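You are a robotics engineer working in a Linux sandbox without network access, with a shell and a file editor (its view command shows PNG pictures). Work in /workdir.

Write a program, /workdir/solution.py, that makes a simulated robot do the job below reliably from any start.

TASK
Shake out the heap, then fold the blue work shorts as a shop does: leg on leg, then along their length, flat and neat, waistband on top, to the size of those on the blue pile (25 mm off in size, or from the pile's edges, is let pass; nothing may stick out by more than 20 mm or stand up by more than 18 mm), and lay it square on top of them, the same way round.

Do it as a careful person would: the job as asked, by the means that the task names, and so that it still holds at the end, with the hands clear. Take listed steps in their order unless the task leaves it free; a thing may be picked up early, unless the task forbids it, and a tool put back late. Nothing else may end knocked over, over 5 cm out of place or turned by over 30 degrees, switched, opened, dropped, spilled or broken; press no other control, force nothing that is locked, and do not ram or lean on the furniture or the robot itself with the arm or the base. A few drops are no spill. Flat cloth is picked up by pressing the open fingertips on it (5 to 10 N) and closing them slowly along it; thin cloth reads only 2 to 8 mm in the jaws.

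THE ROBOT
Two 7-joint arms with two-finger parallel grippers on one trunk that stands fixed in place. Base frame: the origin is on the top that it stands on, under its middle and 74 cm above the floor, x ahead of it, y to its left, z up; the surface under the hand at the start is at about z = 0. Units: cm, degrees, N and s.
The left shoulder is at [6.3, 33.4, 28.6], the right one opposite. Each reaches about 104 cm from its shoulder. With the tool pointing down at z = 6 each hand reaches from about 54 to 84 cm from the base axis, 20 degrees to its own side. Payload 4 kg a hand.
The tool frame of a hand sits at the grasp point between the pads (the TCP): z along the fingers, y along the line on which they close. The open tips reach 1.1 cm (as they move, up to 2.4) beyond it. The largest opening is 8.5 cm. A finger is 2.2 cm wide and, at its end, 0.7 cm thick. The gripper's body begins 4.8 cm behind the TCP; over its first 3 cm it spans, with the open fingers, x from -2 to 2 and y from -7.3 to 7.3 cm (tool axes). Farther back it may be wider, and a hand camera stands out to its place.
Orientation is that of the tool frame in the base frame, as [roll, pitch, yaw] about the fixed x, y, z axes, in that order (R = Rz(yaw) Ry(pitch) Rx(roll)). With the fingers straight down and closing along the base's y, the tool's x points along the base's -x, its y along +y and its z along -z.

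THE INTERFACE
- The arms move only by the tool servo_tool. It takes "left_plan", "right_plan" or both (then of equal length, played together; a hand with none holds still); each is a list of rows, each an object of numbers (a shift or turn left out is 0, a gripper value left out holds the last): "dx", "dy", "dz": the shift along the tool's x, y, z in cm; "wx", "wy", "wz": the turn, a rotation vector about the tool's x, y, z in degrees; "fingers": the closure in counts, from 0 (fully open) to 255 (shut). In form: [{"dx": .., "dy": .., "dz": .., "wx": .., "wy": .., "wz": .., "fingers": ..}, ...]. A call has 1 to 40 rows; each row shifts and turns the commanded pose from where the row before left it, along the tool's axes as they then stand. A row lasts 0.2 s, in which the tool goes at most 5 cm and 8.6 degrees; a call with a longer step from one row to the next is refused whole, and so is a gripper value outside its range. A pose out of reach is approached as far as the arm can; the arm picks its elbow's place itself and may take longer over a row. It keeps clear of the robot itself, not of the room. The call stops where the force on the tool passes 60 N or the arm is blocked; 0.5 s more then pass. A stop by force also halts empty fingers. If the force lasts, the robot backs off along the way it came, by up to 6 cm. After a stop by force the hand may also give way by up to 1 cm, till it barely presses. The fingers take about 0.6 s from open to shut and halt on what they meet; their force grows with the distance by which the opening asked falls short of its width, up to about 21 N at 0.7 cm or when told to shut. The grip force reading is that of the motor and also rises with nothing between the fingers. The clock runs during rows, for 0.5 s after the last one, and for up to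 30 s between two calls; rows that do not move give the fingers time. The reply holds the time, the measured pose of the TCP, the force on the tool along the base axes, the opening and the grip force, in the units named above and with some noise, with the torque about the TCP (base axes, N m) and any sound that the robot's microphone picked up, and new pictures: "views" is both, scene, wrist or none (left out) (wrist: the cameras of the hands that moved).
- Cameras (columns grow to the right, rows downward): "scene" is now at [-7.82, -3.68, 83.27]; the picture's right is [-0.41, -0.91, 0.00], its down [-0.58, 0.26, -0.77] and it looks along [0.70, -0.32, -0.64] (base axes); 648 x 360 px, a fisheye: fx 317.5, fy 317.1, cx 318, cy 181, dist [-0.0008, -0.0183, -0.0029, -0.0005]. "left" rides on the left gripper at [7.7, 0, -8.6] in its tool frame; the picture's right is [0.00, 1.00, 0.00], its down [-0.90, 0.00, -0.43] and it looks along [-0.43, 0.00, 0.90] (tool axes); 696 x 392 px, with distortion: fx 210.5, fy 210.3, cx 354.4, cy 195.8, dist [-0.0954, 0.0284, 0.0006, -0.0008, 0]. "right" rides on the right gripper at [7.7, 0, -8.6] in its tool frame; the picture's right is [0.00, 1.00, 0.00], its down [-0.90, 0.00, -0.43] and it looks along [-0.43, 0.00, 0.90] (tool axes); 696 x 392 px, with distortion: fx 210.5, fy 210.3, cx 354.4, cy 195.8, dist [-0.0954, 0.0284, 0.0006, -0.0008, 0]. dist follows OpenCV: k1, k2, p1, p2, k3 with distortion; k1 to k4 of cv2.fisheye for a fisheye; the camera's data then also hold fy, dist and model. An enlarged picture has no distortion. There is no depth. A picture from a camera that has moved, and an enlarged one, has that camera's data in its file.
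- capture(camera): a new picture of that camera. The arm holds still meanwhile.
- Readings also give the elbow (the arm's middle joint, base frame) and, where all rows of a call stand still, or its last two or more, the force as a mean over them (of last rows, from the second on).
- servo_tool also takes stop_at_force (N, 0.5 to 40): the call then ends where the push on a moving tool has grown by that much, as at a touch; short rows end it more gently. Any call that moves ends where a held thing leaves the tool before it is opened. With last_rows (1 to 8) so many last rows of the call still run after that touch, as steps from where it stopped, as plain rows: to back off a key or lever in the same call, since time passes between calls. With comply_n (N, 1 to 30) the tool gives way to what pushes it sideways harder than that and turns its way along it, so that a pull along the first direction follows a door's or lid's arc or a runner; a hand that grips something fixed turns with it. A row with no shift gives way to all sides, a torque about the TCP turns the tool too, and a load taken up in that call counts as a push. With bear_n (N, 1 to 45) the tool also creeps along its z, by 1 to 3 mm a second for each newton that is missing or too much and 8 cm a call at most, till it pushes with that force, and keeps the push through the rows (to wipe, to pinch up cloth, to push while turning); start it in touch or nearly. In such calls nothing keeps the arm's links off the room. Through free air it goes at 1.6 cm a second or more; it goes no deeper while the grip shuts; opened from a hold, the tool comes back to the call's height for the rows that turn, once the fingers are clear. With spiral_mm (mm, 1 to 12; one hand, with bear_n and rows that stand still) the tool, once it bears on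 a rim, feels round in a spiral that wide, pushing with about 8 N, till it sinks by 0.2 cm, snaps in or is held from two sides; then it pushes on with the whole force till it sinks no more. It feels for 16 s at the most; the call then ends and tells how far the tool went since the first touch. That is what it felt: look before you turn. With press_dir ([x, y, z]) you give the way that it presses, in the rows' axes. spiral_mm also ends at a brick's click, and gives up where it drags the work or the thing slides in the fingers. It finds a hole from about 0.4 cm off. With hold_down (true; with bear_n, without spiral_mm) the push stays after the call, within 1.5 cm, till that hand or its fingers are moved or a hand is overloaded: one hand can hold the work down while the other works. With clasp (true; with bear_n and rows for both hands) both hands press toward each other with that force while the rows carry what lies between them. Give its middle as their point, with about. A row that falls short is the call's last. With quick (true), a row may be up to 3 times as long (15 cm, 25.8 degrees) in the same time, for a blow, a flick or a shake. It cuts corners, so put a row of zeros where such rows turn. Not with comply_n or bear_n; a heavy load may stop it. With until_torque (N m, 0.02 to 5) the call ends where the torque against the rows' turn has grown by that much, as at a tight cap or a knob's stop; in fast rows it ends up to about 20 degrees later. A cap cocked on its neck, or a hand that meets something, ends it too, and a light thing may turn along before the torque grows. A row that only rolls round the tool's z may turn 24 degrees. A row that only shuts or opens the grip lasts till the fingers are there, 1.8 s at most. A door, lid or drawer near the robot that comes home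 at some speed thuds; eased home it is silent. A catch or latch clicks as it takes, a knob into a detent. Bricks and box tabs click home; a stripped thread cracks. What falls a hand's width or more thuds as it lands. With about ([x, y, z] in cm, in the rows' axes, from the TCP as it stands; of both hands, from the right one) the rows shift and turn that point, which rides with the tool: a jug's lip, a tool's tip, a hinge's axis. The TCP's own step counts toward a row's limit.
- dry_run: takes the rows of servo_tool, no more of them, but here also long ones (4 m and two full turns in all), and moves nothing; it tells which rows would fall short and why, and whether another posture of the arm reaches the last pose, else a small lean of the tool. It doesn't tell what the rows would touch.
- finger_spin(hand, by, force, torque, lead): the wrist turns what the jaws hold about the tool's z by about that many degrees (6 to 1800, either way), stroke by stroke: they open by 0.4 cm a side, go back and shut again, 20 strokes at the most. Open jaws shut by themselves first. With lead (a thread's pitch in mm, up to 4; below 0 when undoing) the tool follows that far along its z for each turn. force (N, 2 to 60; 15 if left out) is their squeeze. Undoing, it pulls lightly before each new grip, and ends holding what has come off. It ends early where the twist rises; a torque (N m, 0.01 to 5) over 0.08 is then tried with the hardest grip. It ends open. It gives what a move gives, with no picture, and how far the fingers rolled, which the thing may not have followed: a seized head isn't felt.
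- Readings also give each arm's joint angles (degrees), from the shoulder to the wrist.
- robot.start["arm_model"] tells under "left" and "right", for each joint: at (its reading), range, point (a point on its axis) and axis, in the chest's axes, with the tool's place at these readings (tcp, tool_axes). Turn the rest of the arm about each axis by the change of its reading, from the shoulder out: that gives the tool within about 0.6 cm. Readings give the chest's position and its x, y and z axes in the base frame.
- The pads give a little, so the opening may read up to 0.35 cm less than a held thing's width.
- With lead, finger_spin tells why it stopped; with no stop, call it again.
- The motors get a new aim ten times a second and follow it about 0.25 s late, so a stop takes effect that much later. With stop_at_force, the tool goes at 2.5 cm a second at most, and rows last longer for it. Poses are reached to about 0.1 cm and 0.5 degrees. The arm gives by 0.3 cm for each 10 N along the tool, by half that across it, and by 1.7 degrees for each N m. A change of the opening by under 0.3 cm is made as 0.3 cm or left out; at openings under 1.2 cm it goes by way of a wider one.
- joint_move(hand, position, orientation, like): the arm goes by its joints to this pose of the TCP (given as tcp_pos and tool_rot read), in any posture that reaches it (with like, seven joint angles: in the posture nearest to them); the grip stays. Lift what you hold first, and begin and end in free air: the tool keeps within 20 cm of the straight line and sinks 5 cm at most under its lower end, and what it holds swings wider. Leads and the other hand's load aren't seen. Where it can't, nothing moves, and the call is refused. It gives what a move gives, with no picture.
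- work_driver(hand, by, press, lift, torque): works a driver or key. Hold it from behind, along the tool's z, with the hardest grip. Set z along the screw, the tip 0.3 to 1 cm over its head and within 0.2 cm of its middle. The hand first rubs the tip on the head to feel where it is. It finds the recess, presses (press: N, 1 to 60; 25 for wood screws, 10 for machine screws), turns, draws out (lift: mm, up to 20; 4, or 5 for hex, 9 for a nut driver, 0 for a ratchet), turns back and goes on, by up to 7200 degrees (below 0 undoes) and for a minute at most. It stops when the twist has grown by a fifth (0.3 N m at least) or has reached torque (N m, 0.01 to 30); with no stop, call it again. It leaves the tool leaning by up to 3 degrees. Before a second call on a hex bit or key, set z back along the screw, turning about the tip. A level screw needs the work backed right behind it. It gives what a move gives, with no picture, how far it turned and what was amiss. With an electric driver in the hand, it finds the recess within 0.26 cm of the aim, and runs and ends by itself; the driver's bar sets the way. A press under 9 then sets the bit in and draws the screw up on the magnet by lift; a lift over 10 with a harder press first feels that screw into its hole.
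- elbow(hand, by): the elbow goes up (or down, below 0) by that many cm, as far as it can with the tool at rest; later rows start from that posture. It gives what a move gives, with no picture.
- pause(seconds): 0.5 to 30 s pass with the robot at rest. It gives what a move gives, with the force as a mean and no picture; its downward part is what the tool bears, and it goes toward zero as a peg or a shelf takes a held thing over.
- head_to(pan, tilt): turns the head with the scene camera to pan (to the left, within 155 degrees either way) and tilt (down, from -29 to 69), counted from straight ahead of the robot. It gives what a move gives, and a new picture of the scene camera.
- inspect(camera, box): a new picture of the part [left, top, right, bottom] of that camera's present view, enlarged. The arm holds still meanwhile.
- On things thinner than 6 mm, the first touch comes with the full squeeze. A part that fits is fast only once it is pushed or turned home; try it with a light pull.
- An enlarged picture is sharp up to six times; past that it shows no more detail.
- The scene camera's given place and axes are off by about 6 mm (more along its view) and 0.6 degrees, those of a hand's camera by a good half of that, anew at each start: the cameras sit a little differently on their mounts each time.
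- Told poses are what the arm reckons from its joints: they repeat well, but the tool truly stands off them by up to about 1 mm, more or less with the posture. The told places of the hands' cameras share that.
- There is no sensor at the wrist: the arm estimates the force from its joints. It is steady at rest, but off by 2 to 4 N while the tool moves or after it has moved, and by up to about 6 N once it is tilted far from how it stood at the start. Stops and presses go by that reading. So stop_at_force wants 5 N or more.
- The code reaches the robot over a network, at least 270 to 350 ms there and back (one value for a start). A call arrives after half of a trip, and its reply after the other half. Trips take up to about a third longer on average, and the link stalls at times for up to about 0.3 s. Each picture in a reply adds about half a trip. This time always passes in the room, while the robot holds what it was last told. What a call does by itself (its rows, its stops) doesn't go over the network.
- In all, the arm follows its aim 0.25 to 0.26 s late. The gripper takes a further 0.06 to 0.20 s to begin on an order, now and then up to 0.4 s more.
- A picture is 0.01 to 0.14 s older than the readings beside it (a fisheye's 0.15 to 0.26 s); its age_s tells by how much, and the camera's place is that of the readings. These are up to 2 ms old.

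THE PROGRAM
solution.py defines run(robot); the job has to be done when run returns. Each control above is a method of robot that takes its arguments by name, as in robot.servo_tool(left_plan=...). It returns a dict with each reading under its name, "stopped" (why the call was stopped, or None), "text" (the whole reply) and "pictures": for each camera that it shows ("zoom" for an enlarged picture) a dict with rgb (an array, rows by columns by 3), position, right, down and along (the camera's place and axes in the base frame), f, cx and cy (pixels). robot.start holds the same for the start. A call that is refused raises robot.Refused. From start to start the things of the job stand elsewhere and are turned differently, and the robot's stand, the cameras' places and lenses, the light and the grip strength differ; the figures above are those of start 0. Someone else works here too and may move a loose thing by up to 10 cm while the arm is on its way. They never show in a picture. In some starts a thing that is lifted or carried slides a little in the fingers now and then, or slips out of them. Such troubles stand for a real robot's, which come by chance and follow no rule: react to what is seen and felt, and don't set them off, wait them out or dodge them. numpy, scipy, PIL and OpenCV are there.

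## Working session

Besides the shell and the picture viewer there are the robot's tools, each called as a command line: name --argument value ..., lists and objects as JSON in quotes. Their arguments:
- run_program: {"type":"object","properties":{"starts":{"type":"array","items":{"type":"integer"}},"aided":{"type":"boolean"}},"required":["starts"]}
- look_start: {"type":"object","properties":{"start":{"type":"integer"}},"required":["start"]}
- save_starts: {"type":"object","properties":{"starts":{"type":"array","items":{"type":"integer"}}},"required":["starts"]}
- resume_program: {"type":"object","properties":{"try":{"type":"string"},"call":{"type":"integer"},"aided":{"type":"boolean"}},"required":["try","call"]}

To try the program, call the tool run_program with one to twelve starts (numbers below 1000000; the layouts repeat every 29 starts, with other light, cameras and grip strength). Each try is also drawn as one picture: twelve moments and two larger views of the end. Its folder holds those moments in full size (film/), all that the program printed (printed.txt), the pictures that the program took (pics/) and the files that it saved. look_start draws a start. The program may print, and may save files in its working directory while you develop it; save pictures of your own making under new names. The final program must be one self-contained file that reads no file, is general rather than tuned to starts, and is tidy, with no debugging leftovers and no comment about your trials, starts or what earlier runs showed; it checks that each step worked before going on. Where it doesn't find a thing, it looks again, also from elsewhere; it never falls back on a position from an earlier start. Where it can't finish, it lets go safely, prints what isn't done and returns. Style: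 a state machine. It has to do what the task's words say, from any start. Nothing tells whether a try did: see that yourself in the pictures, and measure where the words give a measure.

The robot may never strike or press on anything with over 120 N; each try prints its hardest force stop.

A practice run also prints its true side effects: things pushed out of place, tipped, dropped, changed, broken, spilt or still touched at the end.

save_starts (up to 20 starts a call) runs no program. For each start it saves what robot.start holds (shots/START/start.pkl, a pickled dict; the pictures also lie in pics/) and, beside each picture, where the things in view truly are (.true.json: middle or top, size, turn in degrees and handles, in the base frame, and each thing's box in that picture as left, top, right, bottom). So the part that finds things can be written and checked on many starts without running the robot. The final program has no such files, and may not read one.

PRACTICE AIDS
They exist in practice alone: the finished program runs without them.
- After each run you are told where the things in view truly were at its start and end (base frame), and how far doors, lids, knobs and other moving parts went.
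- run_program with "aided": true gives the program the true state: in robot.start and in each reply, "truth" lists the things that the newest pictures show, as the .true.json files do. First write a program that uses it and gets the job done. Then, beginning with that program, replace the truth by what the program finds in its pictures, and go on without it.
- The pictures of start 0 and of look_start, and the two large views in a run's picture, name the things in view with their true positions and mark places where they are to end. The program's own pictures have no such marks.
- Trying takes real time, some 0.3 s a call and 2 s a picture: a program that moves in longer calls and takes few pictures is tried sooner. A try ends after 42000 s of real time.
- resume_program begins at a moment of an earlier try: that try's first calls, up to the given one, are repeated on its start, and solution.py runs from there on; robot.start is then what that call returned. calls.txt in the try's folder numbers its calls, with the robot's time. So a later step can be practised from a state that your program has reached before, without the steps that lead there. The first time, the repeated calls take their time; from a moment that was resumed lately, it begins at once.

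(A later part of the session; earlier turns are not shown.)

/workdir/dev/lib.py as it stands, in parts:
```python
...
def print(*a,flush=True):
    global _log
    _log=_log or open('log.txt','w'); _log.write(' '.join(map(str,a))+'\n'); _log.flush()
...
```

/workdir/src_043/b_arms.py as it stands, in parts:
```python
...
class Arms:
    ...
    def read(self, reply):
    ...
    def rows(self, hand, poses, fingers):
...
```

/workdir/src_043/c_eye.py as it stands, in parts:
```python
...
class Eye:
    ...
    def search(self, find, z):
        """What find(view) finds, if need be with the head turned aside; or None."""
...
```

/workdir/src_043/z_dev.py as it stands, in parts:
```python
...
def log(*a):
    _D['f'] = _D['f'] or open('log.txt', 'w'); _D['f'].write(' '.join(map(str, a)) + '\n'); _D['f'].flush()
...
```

View /workdir/dev/m.png

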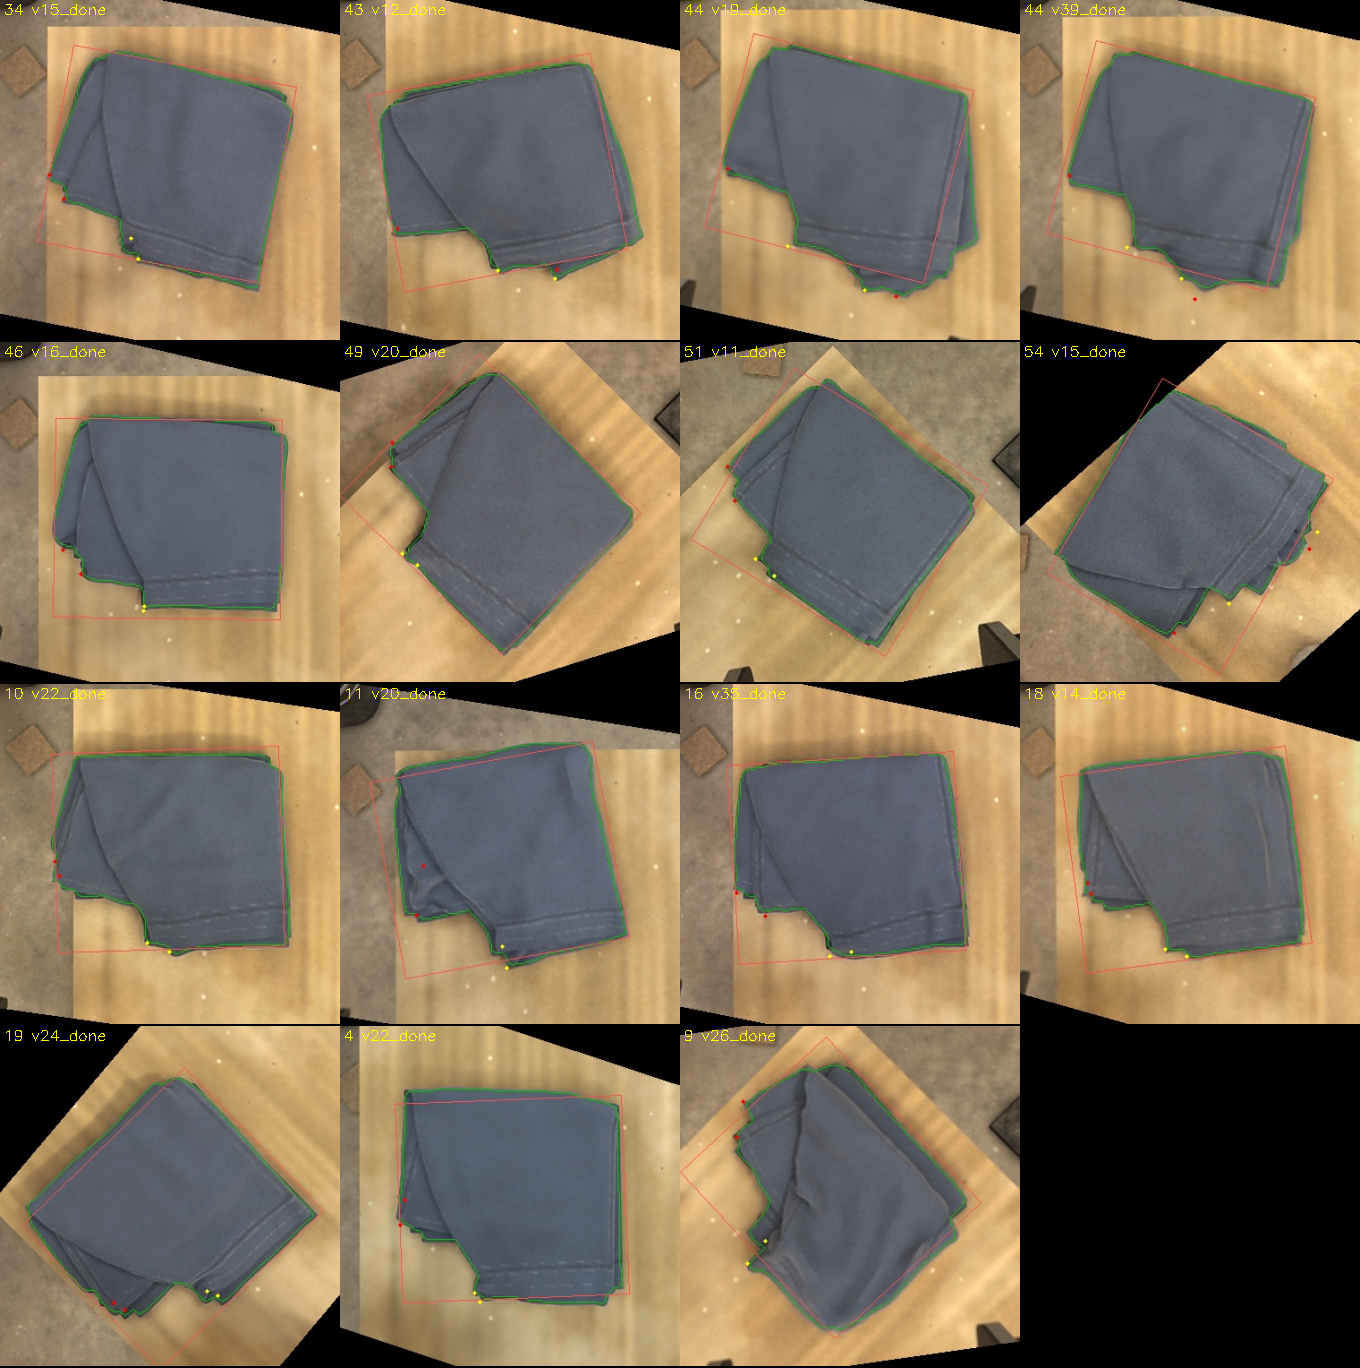

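```bash
cd /workdir && cat dev/brief.py | head -50; python3 dev/brief.py 043 31 32 36 41 | cut -c1-200 | head -220
```

```text
"""Compact log: states, grips against the true corners."""
import sys,re,glob,json,numpy as np
N=['H0','H1','W0','W1']
for d in sorted(glob.glob(f'/workdir/runs/{sys.argv[1]}_start*'),key=lambda d:int(d.split('start')[-1])):
    if len(sys.argv)>2 and d.split('start')[-1] not in sys.argv[2:]: continue
    L=open(d+'/log.txt').read().split('\n'); out=[]
    for i,l in enumerate(L):
        if l.startswith(('hang L','show pair','show apex','whang','hhang','fhang','show open','show halved')):
            t=re.search(r' t ([\d.]+)',l).group(1); s=l.split(' t ')[0].replace('show ','').replace('hang L ','L')+'@'+t.split('.')[0]
            if L[i+1].startswith('   T'):
                C=np.array(json.loads(L[i+1][5:].split(' neck')[0]))
                for h,p,w in re.findall(r'\| ([lr]) (\[[^]]*\]) F\S+ w([\d.]+)',l):
                    if float(w)<2: p=np.array(json.loads(p))[:3]; k=np.linalg.norm(C-p,axis=1); s+=f' {h}:{N[k.argmin()]}+{k.min():.0f}/{w}'
                if l.startswith('hang'): s+=' trueL%.0f'%(79-min(C[:2,2].min()-3,C[2:,2].min()))
                if l.startswith(('show open','show halved')): s+=' open'+re.search(r'open ([\d.]+)',L[i+1]).group(1)+' top'+re.search(r'top ([\d.]+)',L[i+1]).group(1)
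            out.append(s)
        elif l.startswith('span'): out.append('s'+l.split()[1])
        elif l.startswith(('SETBACK','SHORT')): out.append(l[:75])
        elif l.startswith(('LAY','FINAL','pair ','Trace','GIVE','NOTE')): out.append(l.replace('.0,',',').replace('.0]',']').replace(', ',','))
    print('##',d.split('start')[-1],' | '.join(out))
## 31 L65.1@65 r:W0+10/0.47 trueL61 | s49.6 | pair@96 l:H0+4/0.6 r:W0+10/0.44 | pair [-20. -26.] [72.5 -6. ] 10.0 0.4 | s52.0 | pair@112 l:H0+4/0.6 r:W0+10/0.44 | s54.1 | pair@143 l:H0+4/0.6 r:H1+3/0.
## 32 L54.9@62 r:W1+8/0.65 trueL61 | s53.9 | pair@92 l:H1+3/0.36 r:W1+7/0.59 | s42.5 | pair@120 l:H1+3/0.36 r:W0+3/0.53 | s53.9 | pair@147 l:H0+3/0.71 r:W0+3/0.53 | s50.4 | pair@177 l:H0+3/0.68 r:H1+8
## 36 L52.5@59 r:W1+7/0.43 trueL58 | s53.6 | pair@90 l:H1+3/0.41 r:W1+8/0.43 | pair [-20.   0.] [72.5 -9. ] 30.0 2.7 | s53.8 | pair@107 l:H1+3/0.41 r:W1+8/0.43 | s40.6 | pair@135 l:H1+3/0.41 r:W0+2/0.
## 41 SETBACK the right hand doesn't hold the cloth | L68.1@92 l:W0+5/0.43 trueL64 | s50.9 | pair@124 l:W0+5/0.43 r:H0+1/0.4 | pair [-9. -7.] [ 63.5 -31.5] 0.0 3.8 | s52.8 | pair@143 l:W0+5/0.43 r:H0+
```

```bash
cd /workdir && cat > dev/seq.py <<'E'
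"""One line per start: what each hand holds at each look, and the times."""
import sys,re,glob,json,numpy as np
N=['H0','H1','W0','W1']
for d in sorted(glob.glob(f'/workdir/runs/{sys.argv[1]}_start*'),key=lambda d:int(d.split('start')[-1])):
    if len(sys.argv)>2 and d.split('start')[-1] not in sys.argv[2:]: continue
    L=open(d+'/log.txt').read().split('\n'); out=[]; band=''
    for i,l in enumerate(L):
        if l.startswith('band'): band='b'+l.split()[1].split('.')[0]
        if l.startswith('  width'): band+='w%.0f'%float(l.split()[1])+('!' if l.endswith('True') else '')
        if l.startswith(('hang L','show pair','whang','show halved','fhang','show done')):
            t=re.search(r' t ([\d.]+)',l).group(1).split('.')[0]; tag=l.split(' t ')[0].replace('show ','').replace('hang L ','L')
            s=''
            if L[i+1].startswith('   T') and tag[0] in 'Lp':
                C=np.array(json.loads(L[i+1][5:].split(' neck')[0]))
                for h,p,w in re.findall(r'\| ([lr]) (\[[^]]*\]) F\S+ w([\d.]+)',l):
                    if float(w)<2: p=np.array(json.loads(p))[:3]; k=np.linalg.norm(C-p,axis=1); s+=N[k.argmin()]+('+%.0f'%k.min() if k.min()>6 else '')
            out.append((f'{s}:{band}' if tag=='pair' else f'[{tag[:3]} {s}]' if tag[0]=='L' else tag.upper())+'@'+t)
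        elif l.startswith('SETBACK'): out.append('<'+l[8:30]+'>')
    print('##',d.split('start')[-1],' '.join(out))
E
python3 dev/seq.py 043; python3 dev/seq.py 042
```

```text
## 31 [L65 W0+10]@65 H0W0+10:b0@96 H0W0+10:b0@112 H0H1:b32w31@143 H0H1:b25w30@158 H0W0:b0@184 H0H1:b6@212 <an arm can't get where> [L61 H1]@250 H0H1:b34w37!@281 WHANG@298 HALVED@382 <a move was stopped: st> [L51 W1+14]@459 [L48 W1+13]@474 [L50 W1+13]@491 [L62 H1]@518 H0H1:b33w36!@550 WHANG@572 HALVED@664 <a move was stopped: st>
## 32 [L54 W1+8]@62 H1W1+7:b12w26@92 H1W0:b0@120 H0W0:b12w17@147 H0H1+8:b14w18@177 H0W0:b0@201 [L69 W0]@221 H0W0:b3@253 H0H1:b30w33@287 H0H1:b29w33@302 H0W0:b0@338 H0H1:b20w23@367 H0H1:b22w24@383 H0W0:b0@416 [L70 H0]@435 H0H1+8:b27w28@473 H0H1+8:b28w30@488 H0W1+7:b8w5@520 H1W1+6:b0@546 H1H0:b33w36!@579 WHANG@596 <the waistband isn't wh> [L61 H0+8]@638 W0H0+7:b9w19@668 H1H0+8:b16w18@693 H1H0+8:b15w17@708 H1W0:b5@734
## 34 [L52 W0+10]@61 H0W0+9:b5@97 H0H1+19:b15w18@123 H0W0:b0@156 H0H1:b26w35@186 H0H1:b32w35!@207 WHANG@230 HALVED@289 FHANG@335 DONE@446
## 36 [L52 W1+7]@59 H1W1+8:b19w19@90 H1W1+8:b20w22@107 H1W0:b11w22@135 H0W0:b12w19@164 H0H1:b16w19@190 H0H1:b18w20@204 H0W0:b0@233 [L54 H0]@253 [L52 H0]@269 H0W0:b6@297 H0H1:b19w22@328 H0H1:b20w22@344 H0H1:b21w23@360 H0W0:b0@392 H1W0:b7@417 H0W0:b0@443 [L71 H0]@461 [L68 H0]@477 H0W0:b3@508 H0H1:b32w35!@533 WHANG@551 HALVED@620 <a move was stopped: st> [L47 W1+12]@692 [L51 H1]@720
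## 41 <the right hand doesn't> [L68 W0]@92 W0H0:b11w19@124 W0H0:b6@143 H1H0:b35w38!@178 WHANG@199 HALVED@280 <a move was stopped: st> [L61 H1]@321 W1H1:b14w13@347 W1H1:b16w24@362 W1H1:b16w24@378 <the right hand doesn't> [L46 W1]@402 [L47 W1]@418 [L44 W1]@432 [L43 H0+14]@463 [L52 W0]@499 W0H0:b13w20@530 H1H0:b35w37!@555 WHANG@573 HALVED@644 <an arm can't get where> [L54 H0]@719
## 42 [L60 W0+10]@57 H0W0+9:b0@88 H0:b12w21@113 H1+14:b4@141 H0:b11w30@169 <the shorts aren't wher> [L69 H0]@221 H0H1:b30w34@250 H0H1:b35w36!@265 WHANG@286 HALVED@345 FHANG@365 <a move was stopped: st> <the shorts aren't in s> <the shorts aren't in s> <the shorts aren't in s> <the shorts aren't in s> <the shorts aren't in s> <the shorts aren't in s> <the shorts aren't in s> <the shorts aren't in s> <the shorts aren't in s> <the shorts aren't in s>
## 43 [L60 W0+9]@56 H0W0+9:b0@88 H0H1:b34w37!@115 WHANG@134 HALVED@190 FHANG@210 DONE@322 [L65 W1]@347 W1H1:b0@378 H0H1:b24w26@413 H0H1:b25w27@429 <an arm can't get where> [L52 H1]@468 H0H1:b0@500 H0W0:b0@527 H0H1:b0@555 H0W0:b0@578 H0H1:b0@609 [L71 H1]@629 H0H1:b34w37!@664 WHANG@689 HALVED@781 <a move was stopped: st>
## 44 [L49 W1+6]@57 [L62 H1]@82 H1H0:b7@118 H1W1:b0@145 H1H0:b8w17@174 H1W1:b1@197 H1H0:b6@222 [L71 H1]@241 H1H0:b35w37!@274 WHANG@295 HALVED@363 FHANG@382 DONE@493 [L70 W0]@511 W0H0:b0@546 W0H1+10:b13w30@573 W0H0:b11w25@599 H1H0:b6@631 W0H0:b1@657 W0H0:b0@673 [L64 H0]@692 H1H0:b33w35!@725 WHANG@747 HALVED@815 FHANG@834 DONE@943
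## 46 [L58 W0+10]@62 H0W0+7:b0@98 H0H1:b34w37!@122 <a move was stopped: st> [L52 W1+7]@159 H1W1+8:b1@189 <the right hand doesn't> [L62 H1]@223 H1H0:b34w36!@261 WHANG@283 HALVED@343 FHANG@360 DONE@472
## 49 [L47 W1+7]@64 [L58 H1]@93 [L59 H1]@108 H1W1:b0@142 H1H0:b29w31@175 H1H0:b31w34@190 H1W1:b0@220 H1H0:b28w32@248 H1H0:b32w36!@263 WHANG@287 HALVED@358 FHANG@385 DONE@496
## 51 [L59 H0+19]@57 H1H0+17:b35w37!@92 WHANG@110 HALVED@167 FHANG@184 DONE@294
## 54 [L45 W1]@61 [L54 H1]@87 H0H1:b35w37!@123 WHANG@144 HALVED@208 FHANG@232 DONE@340
## 0 [L63 W0+10]@64 H0W0+10:b0@93 H0H1:b34w36!@120 H0H1:b35w37!@138 WHANG@156 HALVED@217 <leg doesn't lie on leg> [L57 H0+18]@248 H0+12H1:b7@278 W1H1:b6@307 W1H1:b0@330 [L67 H1]@350 H0H1:b32w37!@380 WHANG@397 <the waistband doesn't > [L71 H1]@454 H0H1:b33w36!@485 WHANG@509 <the waistband doesn't > [L68 H0]@549 H1H0:b33w37!@580 WHANG@597 <the waistband doesn't >
## 1 [L54 W1+9]@56 H1W1+12:b21w30@93 H1W1+13:b20w29@109 H1W1+12:b18w19@126 H1W1+13:b26w37!@142 W0W1+14:b0@173 W0H1:b6@202 W0H0:b0@232 H1H0:b24w25@262 H1H0:b32w34!@278 WHANG@297 HALVED@347 <leg doesn't lie on leg> [L70 H1]@378 H0H1:b16w23@408 H0H1:b17w36@426 H0H1:b15w18@442 H0H1+17:b5@472 W0H1+18:b0@502 W0H0:b9w15@535 H1+8H0:b27w29@566 H1+8H0:b34w36!@581 WHANG@598 WHANG@672 HALVED@732 FHANG@751 <a move was stopped: st>
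## 4 [L64 W0+12]@55 H0W0+7:b15w17@87 H0H1+7:b35w38!@115 WHANG@134 <a move was stopped: st> [L54 W1]@158 W1H1:b16w20@190 H0H1:b32w37!@218 WHANG@237 <the waistband doesn't > [L58 W1+7]@284 H1W1+7:b2@322 H1H0:b35w37!@355 WHANG@375 HALVED@435 HALVED@454 HALVED@473 FHANG@494 DONE@550
## 6 [L48 W1+6]@60 [L55 H1]@87 H1H0:b22w30@122 H1H0:b21w30@141 H1H0:b24w31@156 H1H0:b22w34@173 H1W0:b6@201 H1H0+7:b9w15@233 W0+9H0+8:b4@258 H1H0+8:b0@287 [L68 H1]@307 H1W1+7:b4@338 H1H0+15:b12w23@366 H1W1:b0@391 H1H0:b29w33@423 H1H0:b31w35!@441 WHANG@463 WHANG@497 WHANG@527 <the waistband doesn't > [L59 H0]@572 H1H0:b4@604
## 8 [L51 W1+8]@60 H1W1+7:b16w17@92 H1W1+7:b16w16@106 H1W1+8:b19w31@122 W0W1+7:b5@146 W0H1:b3@177 H0H1:b31w34@213 H0H1:b30w35!@229 WHANG@253 HALVED@306 HALVED@332 <leg doesn't lie on leg> <a move was stopped: st> [L48 H1]@389 [L52 W1+10]@419 W1+10H0:b8w5@447 W1+8H0+13:b0@470 W1+11H0+17:b0@487 W0H1+10:b10w41@514 W1H0+14:b2@539 W0H0+15:b0@566 [L45 H0+19]@585
## 9 [L51 H0+19]@53 W1+9H0+15:b1@84 W1+8H0+14:b0@100 [L46 W1+8]@118 [L71 H1]@144 H0H1:b27w35!@178 WHANG@196 HALVED@255 <leg doesn't lie on leg> [L51 W1+16]@284 H0W1+15:b1@314 H0W1+15:b5@330 H1W1+15:b4@361 H1W1+14:b3@376 H1H0:b34w36!@404 WHANG@426 HALVED@494 FHANG@511 DONE@580
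## 10 [L65 W0+10]@54 H0W0+10:b11w24@85 H0H1:b34w37!@114 WHANG@132 <the waistband doesn't > [L67 H1]@169 W1H1:b3@204 H0H1:b25w26@233 H0H1:b26w28@248 H0H1:b26w28@263 H0W1:b1@294 H1W1:b11w18@319 H1H0:b33w37!@346 WHANG@364 HALVED@426 FHANG@444 DONE@499
## 11 [L53 W1+8]@58 H1W1+8:b10w11@95 H1W0:b8w5@120 H0W0:b3@150 H0H1:b15w17@184 H0W0:b0@208 [L62 W0]@228 H0W0:b0@260 H0H1:b33w36!@289 WHANG@309 HALVED@380 HALVED@399 HALVED@422 FHANG@447 DONE@504
## 13 [L57 W0+10]@52 H0W0+10:b5@88 H0H1+7:b34w36!@119 WHANG@136 HALVED@191 <a move was stopped: st> [L51 H0+19]@262 <the shorts aren't wher> [L48 H0+19]@284 <the shorts aren't wher> [L53 H0+20]@302 <the shorts aren't wher> [L52 H0+19]@324 <the shorts aren't wher> [L49 H0+19]@353 <the shorts aren't wher> [L53 H0+20]@376 <the shorts aren't wher> [L53 H0+20]@400 <the shorts aren't wher> [L50 H0+19]@426 <the shorts aren't wher> [L52 H0+20]@450 <the shorts aren't wher> [L47 H0+20]@476 <the shorts aren't wher> [L50 H0+20]@501 <the shorts aren't wher>
## 16 [L49 W1+7]@54 [L68 H1]@79 H1H0:b35w37!@115 WHANG@138 WHANG@211 WHANG@284 HALVED@343 HALVED@361 <leg doesn't lie on leg> [L57 W0+12]@385 H0W0+11:b0@414 H0H1:b26w36!@442 WHANG@460 WHANG@493 <the waistband doesn't > [L68 H0]@538 W0H0+6:b0@568 H1H0+6:b31w36!@593 WHANG@616 HALVED@677 FHANG@701 DONE@757
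## 18 [L48 W1+7]@54 [L71 H1]@82 H1H0:b35w38!@112 WHANG@134 HALVED@209 HALVED@237 HALVED@255 FHANG@280 DONE@336
## 19 [L44 W1]@54 [L62 H1]@81 H0H1:b31w34@111 H0H1:b28w32@127 W0H1:b0@155 W0H0:b4@182 H1H0:b33w35!@214 WHANG@236 WHANG@268 <the waistband doesn't > [L70 H0+10]@308 H0+11W0:b0@340 H0+11H1:b21w27@371 H0+11H1:b30w36!@386 WHANG@408 HALVED@468 FHANG@496 DONE@557
```

```bash
cd /workdir && cat dev/pairs.py; python3 dev/pairs.py 043 2>&1 | head -120
```

```text
"""Pair views with both hems in hand."""
import glob,re,json,sys,numpy as np
N=['H0','H1','W0','W1']
for d in sorted(sum([glob.glob(f'runs/{n}_start*') for n in sys.argv[1:]],[])):
    L=open(d+'/log.txt').read().split('\n'); files=sorted(glob.glob(d+'/v*_pair.jpg')); k=0
    for i,l in enumerate(L):
        if l.startswith('show pair'):
            f=files[k]; k+=1
            C=np.array(json.loads(L[i+1][5:].split(' neck')[0])); g=[]
            for h,p,w in re.findall(r'\| ([lr]) (\[[^]]*\]) F\S+ w([\d.]+)',l):
                p=np.array(json.loads(p))[:3]; q=np.linalg.norm(C-p,axis=1); g.append((N[q.argmin()],round(q.min())))
            if sorted(x[0] for x in g)==['H0','H1'] and max(x[1] for x in g)<12:
                nxt=[x for x in L[i:i+6] if x.startswith('==')]
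                print(f,g,'trueW %.1f'%np.linalg.norm(C[2,:2]-C[3,:2]),L[i-2] if L[i-2].startswith('band') else '',L[i-1],nxt[:1])
runs/043_start31/v04_pair.jpg [('H0', 4), ('H1', 3)] trueW 36.5 band 32.3   width 30.9 turns [19. 68.] off -16 whole False ['== lay_pair']
runs/043_start31/v05_pair.jpg [('H0', 4), ('H1', 3)] trueW 37.1 band 25.9   width 29.6 turns [11. 68.] off -18 whole False ['== take_apex']
runs/043_start31/v07_pair.jpg [('H0', 3), ('H1', 2)] trueW 24.6  band 6.7 ['== take_apex']
runs/043_start31/v09_pair.jpg [('H0', 3), ('H1', 2)] trueW 37.9 band 34.7   width 36.9 turns [61. 69.] off -1 whole True ['== lay_open']
runs/043_start31/v19_pair.jpg [('H0', 3), ('H1', 3)] trueW 36.6 band 33.5   width 35.9 turns [67. 81.] off 7 whole True ['== lay_open']
runs/043_start32/v05_pair.jpg [('H0', 3), ('H1', 8)] trueW 23.2 band 14.5   width 18.4 turns [46. 68.] off -8 whole False ['== take_apex']
runs/043_start32/v09_pair.jpg [('H0', 2), ('H1', 3)] trueW 34.6 band 30.5   width 32.6 turns [71. 77.] off -5 whole False ['== lay_pair']
runs/043_start32/v10_pair.jpg [('H0', 2), ('H1', 3)] trueW 35.2 band 29.9   width 33.0 turns [75. 74.] off -7 whole False ['== take_apex']
runs/043_start32/v12_pair.jpg [('H0', 2), ('H1', 3)] trueW 27.2 band 20.7   width 22.6 turns [44. 73.] off -25 whole False ['== lay_pair']
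runs/043_start32/v13_pair.jpg [('H0', 2), ('H1', 3)] trueW 27.3 band 22.4   width 24.2 turns [51. 79.] off -14 whole False ['== take_apex']
runs/043_start32/v16_pair.jpg [('H0', 2), ('H1', 8)] trueW 34.5 band 27.8   width 28.1 turns [29. 65.] off 21 whole False ['== lay_pair']
runs/043_start32/v17_pair.jpg [('H0', 2), ('H1', 8)] trueW 35.1 band 28.4   width 30.4 turns [28. 66.] off 19 whole False ['== take_apex']
runs/043_start32/v20_pair.jpg [('H1', 1), ('H0', 1)] trueW 36.1 band 33.3   width 35.5 turns [69. 72.] off -0 whole True ['== lay_open']
runs/043_start32/v25_pair.jpg [('H1', 2), ('H0', 8)] trueW 31.9 band 16.4   width 17.8 turns [66. 27.] off 28 whole False ['== lay_pair']
runs/043_start32/v26_pair.jpg [('H1', 3), ('H0', 8)] trueW 29.8 band 15.6   width 16.8 turns [59. 44.] off 17 whole False ['== take_apex']
runs/043_start34/v05_pair.jpg [('H0', 4), ('H1', 3)] trueW 34.4 band 26.1   width 34.6 turns [26. 57.] off -3 whole False ['== lay_pair']
runs/043_start34/v06_pair.jpg [('H0', 4), ('H1', 3)] trueW 34.9 band 32.3   width 35.0 turns [56. 54.] off -2 whole True ['== lay_open']
runs/043_start36/v06_pair.jpg [('H0', 4), ('H1', 3)] trueW 20.0 band 16.4   width 18.8 turns [50. 67.] off -13 whole False ['== lay_pair']
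runs/043_start36/v07_pair.jpg [('H0', 4), ('H1', 3)] trueW 20.3 band 18.7   width 20.5 turns [52. 62.] off -11 whole False ['== take_apex']
runs/043_start36/v12_pair.jpg [('H0', 5), ('H1', 2)] trueW 22.0 band 19.9   width 21.6 turns [53. 72.] off -4 whole False ['== lay_pair']
runs/043_start36/v13_pair.jpg [('H0', 6), ('H1', 2)] trueW 23.0 band 20.8   width 22.0 turns [54. 78.] off -9 whole False ['== lay_pair']
runs/043_start36/v14_pair.jpg [('H0', 5), ('H1', 2)] trueW 25.4 band 21.1   width 22.6 turns [54. 71.] off -7 whole False ['== take_apex']
runs/043_start36/v21_pair.jpg [('H0', 1), ('H1', 2)] trueW 36.1 band 32.8   width 34.6 turns [49. 77.] off 4 whole True ['== lay_open']
runs/043_start41/v04_pair.jpg [('H1', 1), ('H0', 2)] trueW 37.7 band 35.6   width 37.7 turns [76. 72.] off -2 whole True ['== lay_open']
runs/043_start41/v20_pair.jpg [('H1', 1), ('H0', 2)] trueW 37.9 band 35.0   width 37.1 turns [77. 72.] off -5 whole True ['== lay_open']
runs/043_start42/v07_pair.jpg [('H0', 2), ('H1', 3)] trueW 34.7 band 30.6   width 33.8 turns [51. 79.] off 3 whole False ['== lay_pair']
runs/043_start42/v08_pair.jpg [('H0', 2), ('H1', 3)] trueW 37.2 band 35.2   width 36.4 turns [60. 78.] off 6 whole True ['== lay_open']
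runs/043_start43/v03_pair.jpg [('H0', 3), ('H1', 2)] trueW 37.2 band 34.5   width 36.8 turns [50. 71.] off -18 whole True ['== lay_open']
runs/043_start43/v16_pair.jpg [('H0', 3), ('H1', 3)] trueW 25.1 band 24.7   width 26.0 turns [56. 42.] off 16 whole False ['== lay_pair']
runs/043_start43/v17_pair.jpg [('H0', 3), ('H1', 3)] trueW 26.3 band 25.9   width 27.4 turns [70. 42.] off 24 whole False ['== take_apex']
runs/043_start43/v19_pair.jpg [('H0', 2), ('H1', 3)] trueW 35.7  band 0.0 ['== take_apex']
runs/043_start43/v21_pair.jpg [('H0', 2), ('H1', 3)] trueW 30.2  band 0.0 ['== take_apex']
runs/043_start43/v23_pair.jpg [('H0', 2), ('H1', 3)] trueW 33.2  band 0.0 ['== take_apex']
runs/043_start43/v25_pair.jpg [('H0', 3), ('H1', 2)] trueW 37.2 band 34.6   width 36.9 turns [61. 61.] off -9 whole True ['== lay_open']
runs/043_start44/v03_pair.jpg [('H1', 2), ('H0', 3)] trueW 19.1  band 7.3 ['== take_apex']
runs/043_start44/v05_pair.jpg [('H1', 2), ('H0', 2)] trueW 14.8 band 8.1   width 16.6 turns [ 8. 69.] off -30 whole False ['== take_apex']
runs/043_start44/v07_pair.jpg [('H1', 2), ('H0', 1)] trueW 13.8  band 6.0 ['== take_apex']
runs/043_start44/v09_pair.jpg [('H1', 2), ('H0', 2)] trueW 37.0 band 35.4   width 37.3 turns [62. 68.] off 7 whole True ['== lay_open']
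runs/043_start44/v25_pair.jpg [('H1', 1), ('H0', 2)] trueW 17.8  band 6.7 ['== take_apex']
runs/043_start44/v29_pair.jpg [('H1', 1), ('H0', 2)] trueW 35.4 band 33.0   width 35.4 turns [53. 70.] off -4 whole True ['== lay_open']
runs/043_start46/v03_pair.jpg [('H0', 3), ('H1', 1)] trueW 37.3 band 34.7   width 36.9 turns [45. 68.] off -14 whole True ['== lay_open']
runs/043_start46/v07_pair.jpg [('H1', 1), ('H0', 5)] trueW 36.8 band 34.9   width 36.2 turns [66. 72.] off 15 whole True ['== lay_open']
runs/043_start49/v05_pair.jpg [('H1', 3), ('H0', 3)] trueW 32.8 band 29.9   width 30.6 turns [29. 73.] off -1 whole False ['== lay_pair']
runs/043_start49/v06_pair.jpg [('H1', 3), ('H0', 3)] trueW 32.3 band 31.8   width 33.6 turns [34. 69.] off -1 whole False ['== take_apex']
runs/043_start49/v08_pair.jpg [('H1', 3), ('H0', 2)] trueW 31.2 band 28.9   width 32.0 turns [40. 65.] off -11 whole False ['== lay_pair']
runs/043_start49/v09_pair.jpg [('H1', 3), ('H0', 2)] trueW 36.5 band 32.1   width 35.5 turns [71. 64.] off -9 whole True ['== lay_open']
runs/043_start54/v04_pair.jpg [('H0', 2), ('H1', 1)] trueW 37.3 band 35.6   width 37.4 turns [73. 69.] off 1 whole True ['== lay_open']
```

```bash
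cd /workdir && cat > dev/lags.py <<'E'
import glob,re,json,sys,numpy as np,cv2
N=['H0','H1','W0','W1']; rows=[]
for d in sorted(sum([glob.glob(f'runs/{n}_start*') for n in sys.argv[1:]],[])):
    L=open(d+'/log.txt').read().split('\n'); files=sorted(glob.glob(d+'/v*_pair.jpg')); k=0; band=0; span=0; w=0
    for i,l in enumerate(L):
        if l.startswith('band'): band=float(l.split()[1]); w=0
        if l.startswith('  width'): w=float(l.split()[1])
        if l.startswith('span'): span=float(l.split()[1])
        if l.startswith('show pair'):
            f=files[k]; k+=1
            C=np.array(json.loads(L[i+1][5:].split(' neck')[0])); g=[]; P=[]
            for h,p,ww in re.findall(r'\| ([lr]) (\[[^]]*\]) F\S+ w([\d.]+)',l):
                p=np.array(json.loads(p))[:3]; q=np.linalg.norm(C-p,axis=1); g.append((N[q.argmin()],round(q.min()))); P.append(p[:2])
            if len(P)<2: continue
            a=P[0]-P[1]; a/=np.linalg.norm(a); way=np.array([a[1],-a[0]]); mid=(P[0]+P[1])/2
            nxt=[x for x in L[i:i+6] if x.startswith('==')]
            if not nxt or nxt[0]!='== take_apex': continue
            pin=[x for x in L[i:i+14] if x.startswith('pinch')]
            lag=v=np.nan
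            if pin:
                Q=[np.array(json.loads(p)) for p in re.findall(r'\| [lr] (\[[^]]*\]) F',pin[0])]; q=min(Q,key=lambda q:q[2])[:2]; lag=(mid-q)@way; v=(q-mid)@a
            names=sorted(x[0] for x in g); kind='HH' if names==['H0','H1'] else 'D' if names in(['H0','W0'],) else 'D?' if names==['H1','W0'] else 'S' if names[0][0]!=names[1][0] else 'X'
            rows.append((''.join(names),max(x[1] for x in g),round(((mid-C[:,:2])@way).max()),round(lag,0),round(v,0),span,band,w,f[5:]))
for r in sorted(rows,key=lambda r:(r[0],r[2])): print(*r)
E
python3 dev/lags.py 042 043
```

```text
H0H0 52 43 43.0 34.0 54.0 11.8 30.2 043_start42/v05_pair.jpg
H0H1 3 4 6.0 -2.0 53.9 0.0 0 043_start43/v19_pair.jpg
H0H1 3 6 5.0 -11.0 54.0 0.0 0 043_start43/v21_pair.jpg
H0H1 3 7 29.0 2.0 53.9 0.0 0 043_start43/v23_pair.jpg
H0H1 4 8 15.0 -17.0 46.0 15.9 18.2 042_start1/v19_pair.jpg
H0H1 2 11 27.0 16.0 53.9 6.0 0 043_start44/v07_pair.jpg
H0H1 2 15 16.0 -20.0 54.1 8.1 16.6 043_start44/v05_pair.jpg
H0H1 17 16 15.0 10.0 50.3 5.1 0 042_start1/v20_pair.jpg
H0H1 7 16 20.0 1.0 53.9 9.4 15.2 042_start6/v08_pair.jpg
H0H1 8 17 32.0 13.0 53.9 0.0 0 042_start6/v10_pair.jpg
H0H1 3 19 22.0 3.0 46.0 28.8 31.7 042_start19/v04_pair.jpg
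H0H1 3 19 16.0 7.0 53.9 4.6 0 042_start6/v24_pair.jpg
H0H1 19 23 21.0 -12.0 50.1 15.5 18.3 043_start34/v03_pair.jpg
H0H1 3 26 25.0 -18.0 53.8 7.3 0 043_start44/v03_pair.jpg
H0H1 3 27 nan nan 54.0 6.7 0 043_start31/v07_pair.jpg
H0H1 12 28 27.0 12.0 53.8 7.5 0 042_start0/v11_pair.jpg
H0H1 8 28 24.0 -13.0 50.4 14.5 18.4 043_start32/v05_pair.jpg
H0H1 2 28 28.0 11.0 53.9 6.7 0 043_start44/v25_pair.jpg
H0H1 3 29 26.0 -12.0 54.0 15.4 16.8 042_start11/v05_pair.jpg
H0H1 15 29 26.0 -11.0 47.1 12.0 22.6 042_start6/v13_pair.jpg
H0H1 5 30 27.0 -11.0 46.0 21.1 22.6 043_start36/v14_pair.jpg
H0H1 3 31 28.0 2.0 38.0 22.5 33.8 042_start6/v06_pair.jpg
H0H1 8 32 29.0 -1.0 46.0 28.4 30.4 043_start32/v17_pair.jpg
H0H1 4 33 30.0 -8.0 45.8 18.7 20.5 043_start36/v07_pair.jpg
H0H1 3 34 nan nan 46.1 25.9 27.4 043_start43/v17_pair.jpg
H0H1 4 35 33.0 -9.0 46.0 25.9 29.6 043_start31/v05_pair.jpg
H0H1 3 37 35.0 -13.0 46.0 22.4 24.2 043_start32/v13_pair.jpg
H0H1 49 37 41.0 16.0 54.0 12.8 20.6 043_start42/v03_pair.jpg
H0H1 8 38 35.0 4.0 46.0 15.6 16.8 043_start32/v26_pair.jpg
H0H1 3 38 36.0 -18.0 45.9 31.8 33.6 043_start49/v06_pair.jpg
H0H1 3 39 36.0 -15.0 46.0 29.9 33.0 043_start32/v10_pair.jpg
H0H1 3 40 37.0 11.0 38.2 26.0 27.8 042_start10/v10_pair.jpg
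H0W0 5 2 12.0 -12.0 51.6 0.0 0 043_start44/v22_pair.jpg
H0W0 4 4 2.0 -25.0 42.7 0.0 0 043_start43/v22_pair.jpg
H0W0 15 9 5.0 -4.0 35.0 0.0 0 042_start8/v22_pair.jpg
H0W0 3 16 nan nan 53.8 0.0 0 043_start36/v17_pair.jpg
H0W0 9 17 16.0 -26.0 50.5 0.0 0 043_start42/v02_pair.jpg
H0W0 10 18 20.0 -26.0 54.0 5.0 0 042_start13/v02_pair.jpg
H0W0 3 18 21.0 -6.0 53.9 12.3 17.3 043_start32/v04_pair.jpg
H0W0 5 18 19.0 -7.0 53.1 6.7 0 043_start36/v11_pair.jpg
H0W0 2 18 21.0 16.0 53.9 0.0 0 043_start44/v27_pair.jpg
H0W0 10 19 17.0 -26.0 52.0 0.0 0 043_start31/v03_pair.jpg
H0W0 9 19 20.0 -8.0 53.9 5.7 0 043_start34/v02_pair.jpg
H0W0 2 20 22.0 9.0 54.1 9.9 15.2 042_start1/v22_pair.jpg
H0W0 10 21 19.0 -24.0 49.0 0.0 0 042_start0/v02_pair.jpg
H0W0 7 21 19.0 -23.0 50.7 0.0 0 043_start46/v02_pair.jpg
H0W0 10 22 21.0 -26.0 54.0 11.0 24.0 042_start10/v02_pair.jpg
H0W0 7 23 23.0 -26.0 54.0 15.3 16.9 042_start4/v02_pair.jpg
H0W0 6 23 23.0 -6.0 50.4 0.0 0 043_start36/v15_pair.jpg
H0W0 9 23 21.0 -24.0 49.0 0.0 0 043_start43/v02_pair.jpg
H0W0 5 24 22.0 13.0 52.8 6.4 0 043_start41/v03_pair.jpg
H0W0 4 26 24.0 -11.0 53.8 3.3 0 042_start11/v04_pair.jpg
H0W0 4 26 17.0 -23.0 53.8 0.0 0 042_start11/v06_pair.jpg
H0W0 11 27 25.0 -8.0 52.9 0.0 0 042_start19/v13_pair.jpg
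H0W0 4 27 nan nan 51.0 0.0 0 043_start36/v08_pair.jpg
H0W0 3 28 28.0 13.0 53.9 0.4 0 042_start1/v08_pair.jpg
H0W0 4 28 25.0 -6.0 53.9 12.7 18.6 043_start36/v05_pair.jpg
H0W0 6 30 28.0 10.0 53.8 4.5 0 042_start19/v06_pair.jpg
H0W0 4 30 30.0 1.0 53.1 0.0 0 043_start32/v06_pair.jpg
H0W0 7 30 28.0 11.0 48.5 9.5 19.4 043_start32/v24_pair.jpg
H0W0 4 31 29.0 -15.0 54.1 0.0 0 042_start11/v08_pair.jpg
H0W0 6 31 29.0 11.0 53.9 0.0 0 042_start16/v26_pair.jpg
H0W0 3 31 48.0 32.0 53.9 0.0 0 043_start32/v14_pair.jpg
H0W0 9 32 30.0 12.0 41.3 4.9 0 042_start6/v09_pair.jpg
H0W0 4 32 29.0 -14.0 52.0 0.0 0 043_start31/v06_pair.jpg
H0W0 3 32 29.0 -14.0 53.9 0.0 0 043_start32/v11_pair.jpg
H0W0 3 32 29.0 -14.0 53.9 3.0 0 043_start36/v20_pair.jpg
H0W0 4 32 30.0 18.0 54.1 13.5 19.6 043_start41/v19_pair.jpg
H0W0 4 33 31.0 -15.0 53.9 3.9 0 043_start32/v08_pair.jpg
H0W0 4 34 31.0 -15.0 52.5 0.0 0 043_start34/v04_pair.jpg
H0W0 2 34 31.0 -14.0 35.6 0.0 0 043_start43/v20_pair.jpg
H0W0 4 34 32.0 14.0 54.0 11.0 24.7 043_start44/v24_pair.jpg
H0W0 11 40 37.0 -7.0 53.7 0.0 0 042_start16/v19_pair.jpg
H0W1 10 9 11.0 -15.0 47.5 8.6 4.6 042_start8/v17_pair.jpg
H0W1 14 9 9.0 6.0 42.2 2.4 0 042_start8/v21_pair.jpg
H0W1 17 11 8.0 14.0 41.2 0.0 0 042_start8/v19_pair.jpg
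H0W1 14 12 33.0 45.0 37.0 0.0 0 042_start9/v03_pair.jpg
H0W1 7 35 34.0 -0.0 44.1 8.2 4.8 043_start32/v18_pair.jpg
H0W1 15 37 35.0 4.0 52.2 5.0 0 042_start9/v14_pair.jpg
H0W1 3 42 42.0 3.0 42.7 1.3 0 042_start10/v11_pair.jpg
H1H1 49 43 41.0 30.0 53.9 4.4 0 043_start42/v04_pair.jpg
H1W0 10 19 17.0 7.0 42.1 10.7 40.7 042_start8/v20_pair.jpg
H1W0 3 32 39.0 7.0 40.6 11.6 22.3 043_start36/v04_pair.jpg
H1W0 18 36 34.0 -15.0 42.0 0.0 0 042_start1/v21_pair.jpg
H1W0 3 36 40.0 6.0 39.7 8.4 4.8 042_start11/v03_pair.jpg
H1W0 3 36 39.0 3.0 42.5 0.3 0 043_start32/v03_pair.jpg
H1W0 3 38 42.0 -3.0 38.2 6.3 0 042_start6/v07_pair.jpg
H1W0 6 39 39.0 2.0 41.2 0.0 0 042_start19/v05_pair.jpg
H1W0 3 40 40.0 2.0 37.5 7.9 0 043_start36/v16_pair.jpg
H1W0 10 40 38.0 -4.0 40.3 13.4 29.5 043_start44/v23_pair.jpg
H1W0 3 42 42.0 0.0 40.0 3.5 0 042_start8/v06_pair.jpg
H1W0 3 42 43.0 2.0 44.2 5.1 0 043_start32/v27_pair.jpg
H1W0 3 44 42.0 -0.0 41.3 6.4 0 042_start1/v07_pair.jpg
H1W1 2 3 11.0 -18.0 37.3 16.9 24.0 043_start41/v13_pair.jpg
H1W1 7 16 17.0 -8.0 54.0 4.3 0 042_start6/v12_pair.jpg
H1W1 2 16 15.0 -24.0 53.9 0.0 0 043_start44/v04_pair.jpg
H1W1 2 16 15.0 -23.0 53.9 1.0 0 043_start44/v06_pair.jpg
H1W1 2 20 29.0 33.0 53.9 0.0 0 042_start0/v13_pair.jpg
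H1W1 13 24 22.0 5.0 38.1 26.9 36.7 042_start1/v05_pair.jpg
H1W1 8 24 22.0 5.0 37.9 19.8 31.1 042_start8/v04_pair.jpg
H1W1 8 25 22.0 -0.0 53.9 10.7 10.9 042_start11/v02_pair.jpg
H1W1 8 25 22.0 -1.0 53.8 20.7 21.7 043_start36/v03_pair.jpg
H1W1 3 26 25.0 -16.0 54.0 11.1 17.6 042_start10/v12_pair.jpg
H1W1 7 26 24.0 -2.0 53.9 12.8 25.6 043_start32/v02_pair.jpg
H1W1 6 31 29.0 -12.0 53.9 0.0 0 043_start32/v19_pair.jpg
H1W1 4 32 30.0 16.0 53.9 3.7 0 042_start10/v07_pair.jpg
H1W1 8 33 31.0 -8.0 53.5 1.8 0 043_start46/v05_pair.jpg
H1W1 3 33 30.0 -20.0 54.0 0.0 0 043_start49/v07_pair.jpg
H1W1 3 34 31.0 -17.0 50.9 0.0 0 042_start6/v14_pair.jpg
H1W1 4 36 33.0 9.0 53.8 0.0 0 043_start43/v15_pair.jpg
H1W1 3 36 33.0 -18.0 53.9 0.0 0 043_start49/v04_pair.jpg
H1W1 3 37 35.0 12.0 53.9 16.6 20.3 042_start4/v06_pair.jpg
H1W1 7 39 36.0 -16.0 54.0 2.2 0 042_start4/v11_pair.jpg
H1W1 14 43 40.0 -11.0 53.9 3.4 0 042_start9/v16_pair.jpg
W0W1 14 36 34.0 19.0 40.7 0.0 0 042_start1/v06_pair.jpg
W0W1 7 36 33.0 16.0 37.2 5.0 0 042_start8/v05_pair.jpg
```

```bash
cd /workdir && sed -n 1,60p runs/043_start42/log.txt | cut -c1-250 | sed -n 14,45p; head -c 1500 runs/043_start42/calls.txt; echo; grep -n "" runs/043_start42/calls.txt | sed -n 30,50p | cut -c1-250
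```

```text
   T [[35.0, -1.5, 22.9], [35.6, -8.7, 50.4], [29.2, -1.3, 74.8], [40.5, 6.5, 42.3]] neck [34.4, 4.5, 59.8] top 82.2 open 0.11 box [[50.8, 0.3], [40.9, 7.6], [29.0, -2.7], [35.4, -9.7]]
== take_tail
show tail t 62.3 cpu 742 | l [40.0,56.0,26.0,-0.0,0.2,-0.4] F[0,1,0] w8.53 J[-39,16,-6,92,1,72,33] | r [73.4,-45.2,33.0,16.9,15.2,-2.4] F[-1,1,-1] w0.56 J[-16,44,-18,36,14,86,22]
   T [[54.3, -33.4, 0.1], [72.9, -50.9, 7.0], [64.3, -48.1, 30.3], [73.2, -31.5, 1.1]] neck [67.0, -39.9, 13.3] top 36.8 open 0.18 box [[78.4, -33.8], [51.0, -27.9], [54.6, -38.5], [75.0, -50.8]]
pinch t 72.4 cpu 1037 | l [53.4,-30.1,0.3,-33.0,13.6,-9.1] F[-1,-1,6] w0.47 J[54,72,-8,35,15,58,-28] | r [73.4,-45.1,33.0,16.9,15.0,-2.5] F[0,2,-2] w0.56 J[-16,44,-18,35,14,86,22]
== lay_pair
span 50.5
== check_pair
band 0.0
show pair t 88.8 cpu 1598 | l [57.7,17.8,11.2,25.4,0.1,0.0] F[1,-1,-2] w0.43 J[29,41,22,82,-16,60,-29] | r [78.1,-26.4,11.2,24.9,7.1,0.4] F[1,2,-2] w0.56 J[1,63,-15,35,14,76,15]
   T [[59.1, 16.8, 8.8], [63.5, -35.9, 0.2], [71.1, -20.3, 11.8], [63.1, -5.7, 0.9]] neck [79.1, -11.3, -1.3] top 15.0 open 0.34 box [[78.2, -33.3], [61.7, 19.3], [56.0, 17.2], [62.4, -36.7]]
== take_apex
apex ['right', 'left'] ['right']
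pinch t 97.5 cpu 1893 | l [57.7,17.8,11.2,25.5,0.0,0.1] F[1,1,-1] w0.43 J[29,41,22,82,-16,60,-29] | r [64.3,-34.7,-0.2,54.0,-0.1,0.1] F[0,0,0] w4.0 J[-12,56,-21,75,22,53,41]
== lay_pair
span 54.0
== check_pair
band 12.8
  width 20.6 turns [49. 44.] off -15 whole False
show pair t 113.7 cpu 2436 | l [57.0,19.2,11.0,24.9,0.1,0.0] F[-1,1,-2] w0.43 J[25,39,17,84,-13,58,-30] | r [79.0,-28.4,11.0,24.6,7.9,0.3] F[0,3,0] w4.0 J[2,63,-8,34,8,75,18]
   T [[57.4, 18.3, 9.1], [35.5, -9.1, 1.4], [24.9, -0.5, 0.3], [29.0, 20.5, 1.2]] neck [22.8, 3.7, 5.0] top 14.4 open 0.34 box [[60.8, 18.6], [54.9, 23.9], [19.7, -2.0], [26.1, -13.0]]
== take_apex
apex ['left', 'right'] ['left', 'right']
pinch t 125.1 cpu 2764 | l [24.1,-7.1,0.6,22.6,-0.0,-0.4] F[0,2,8] w0.4 J[75,41,14,108,-17,33,-72] | r [79.0,-28.3,11.0,24.6,7.9,0.3] F[-1,3,0] w4.0 J[2,63,-8,34,8,75,18]
== lay_pair
span 53.9
== check_pair
band 4.4
show pair t 141.4 cpu 3295 | l [56.9,18.9,11.0,24.7,-0.0,-0.1] F[-2,-1,0] w0.4 J[34,41,32,85,-24,61,-21] | r [78.8,-27.9,11.2,25.0,7.8,0.8] F[0,4,0] w4.0 J[2,63,-8,35,7,75,19]
   T [[15.3, 6.3, 0.5], [47.6, 9.2, 7.5], [37.5, 10.4, 7.8], [28.0, 9.8, 0.2]] neck [31.7, 20.7, 3.0] top 14.0 open 0.31 box [[59.8, 17.6], [57.1, 21.7], [14.6, 6.8], [27.5, -7.4]]
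== take_apex
apex ['left', 'right'] ['left', 'right']
1 3.1 s elbow
2 9.5 s joint_move
3 17.5 s joint_move
4 18.9 s head_to
5 21.7 s servo_tool
6 22.0 s inspect
7 22.6 s inspect
8 24.9 s servo_tool
9 25.2 s inspect
10 25.8 s inspect
11 29.4 s servo_tool
12 30.9 s capture
13 31.9 s inspect
14 40.9 s capture
15 44.6 s servo_tool
16 49.6 s servo_tool
17 53.3 s servo_tool
18 57.6 s servo_tool
19 58.0 s capture
20 62.3 s servo_tool
21 62.7 s inspect
22 67.9 s servo_tool
23 72.4 s servo_tool
24 77.3 s servo_tool
25 80.8 s servo_tool
26 81.8 s servo_tool
27 84.5 s servo_tool
28 88.8 s servo_tool
29 89.2 s inspect
30 92.3 s servo_tool
31 94.9 s servo_tool
32 97.5 s servo_tool
33 102.0 s servo_tool
34 105.7 s servo_tool
35 106.7 s servo_tool
36 109.4 s servo_tool
37 113.7 s servo_tool
38 114.1 s inspect
39 116.7 s servo_tool
40 120.1 s servo_tool
41 125.1 s servo_tool
42 129.6 s servo_tool
43 133.3 s servo_tool
44 134.4 s servo_tool
45 137.1 s servo_tool
46 141.4 s servo_tool
47 141.8 s inspect
48 145.2 s servo_tool
49 148.7 s servo_tool
50 152.8 s servo_tool
51 157.3 s servo_tool
52 160.9 s servo_tool
53 162.2 s servo_tool
54 164.8 s servo_tool
55 169.2 s servo_tool
56 169.6 s inspect
57 172.5 s servo_tool
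58 176.5 s servo_tool
59 180.9 s servo_tool
60 188.0 s servo_tool
61 190.6 s servo_tool
62 191.7 s servo_tool
63 194.4 s servo_tool
64 197.9 s servo_tool
65 198.2 s inspect
66 200.3 s servo_tool
67 202.4 s servo_tool
68 212.8 s joint_move
69 216.5 s servo_tool
70 221.1 s servo_tool
71 221.5 s capture
72 226.1 s servo_tool
73 226.4 s i
30:30 92.3 s servo_tool
31:31 94.9 s servo_tool
32:32 97.5 s servo_tool
33:33 102.0 s servo_tool
34:34 105.7 s servo_tool
35:35 106.7 s servo_tool
36:36 109.4 s servo_tool
37:37 113.7 s servo_tool
38:38 114.1 s inspect
39:39 116.7 s servo_tool
40:40 120.1 s servo_tool
41:41 125.1 s servo_tool
42:42 129.6 s servo_tool
43:43 133.3 s servo_tool
44:44 134.4 s servo_tool
45:45 137.1 s servo_tool
46:46 141.4 s servo_tool
47:47 141.8 s inspect
48:48 145.2 s servo_tool
49:49 148.7 s servo_tool
50:50 152.8 s servo_tool
```

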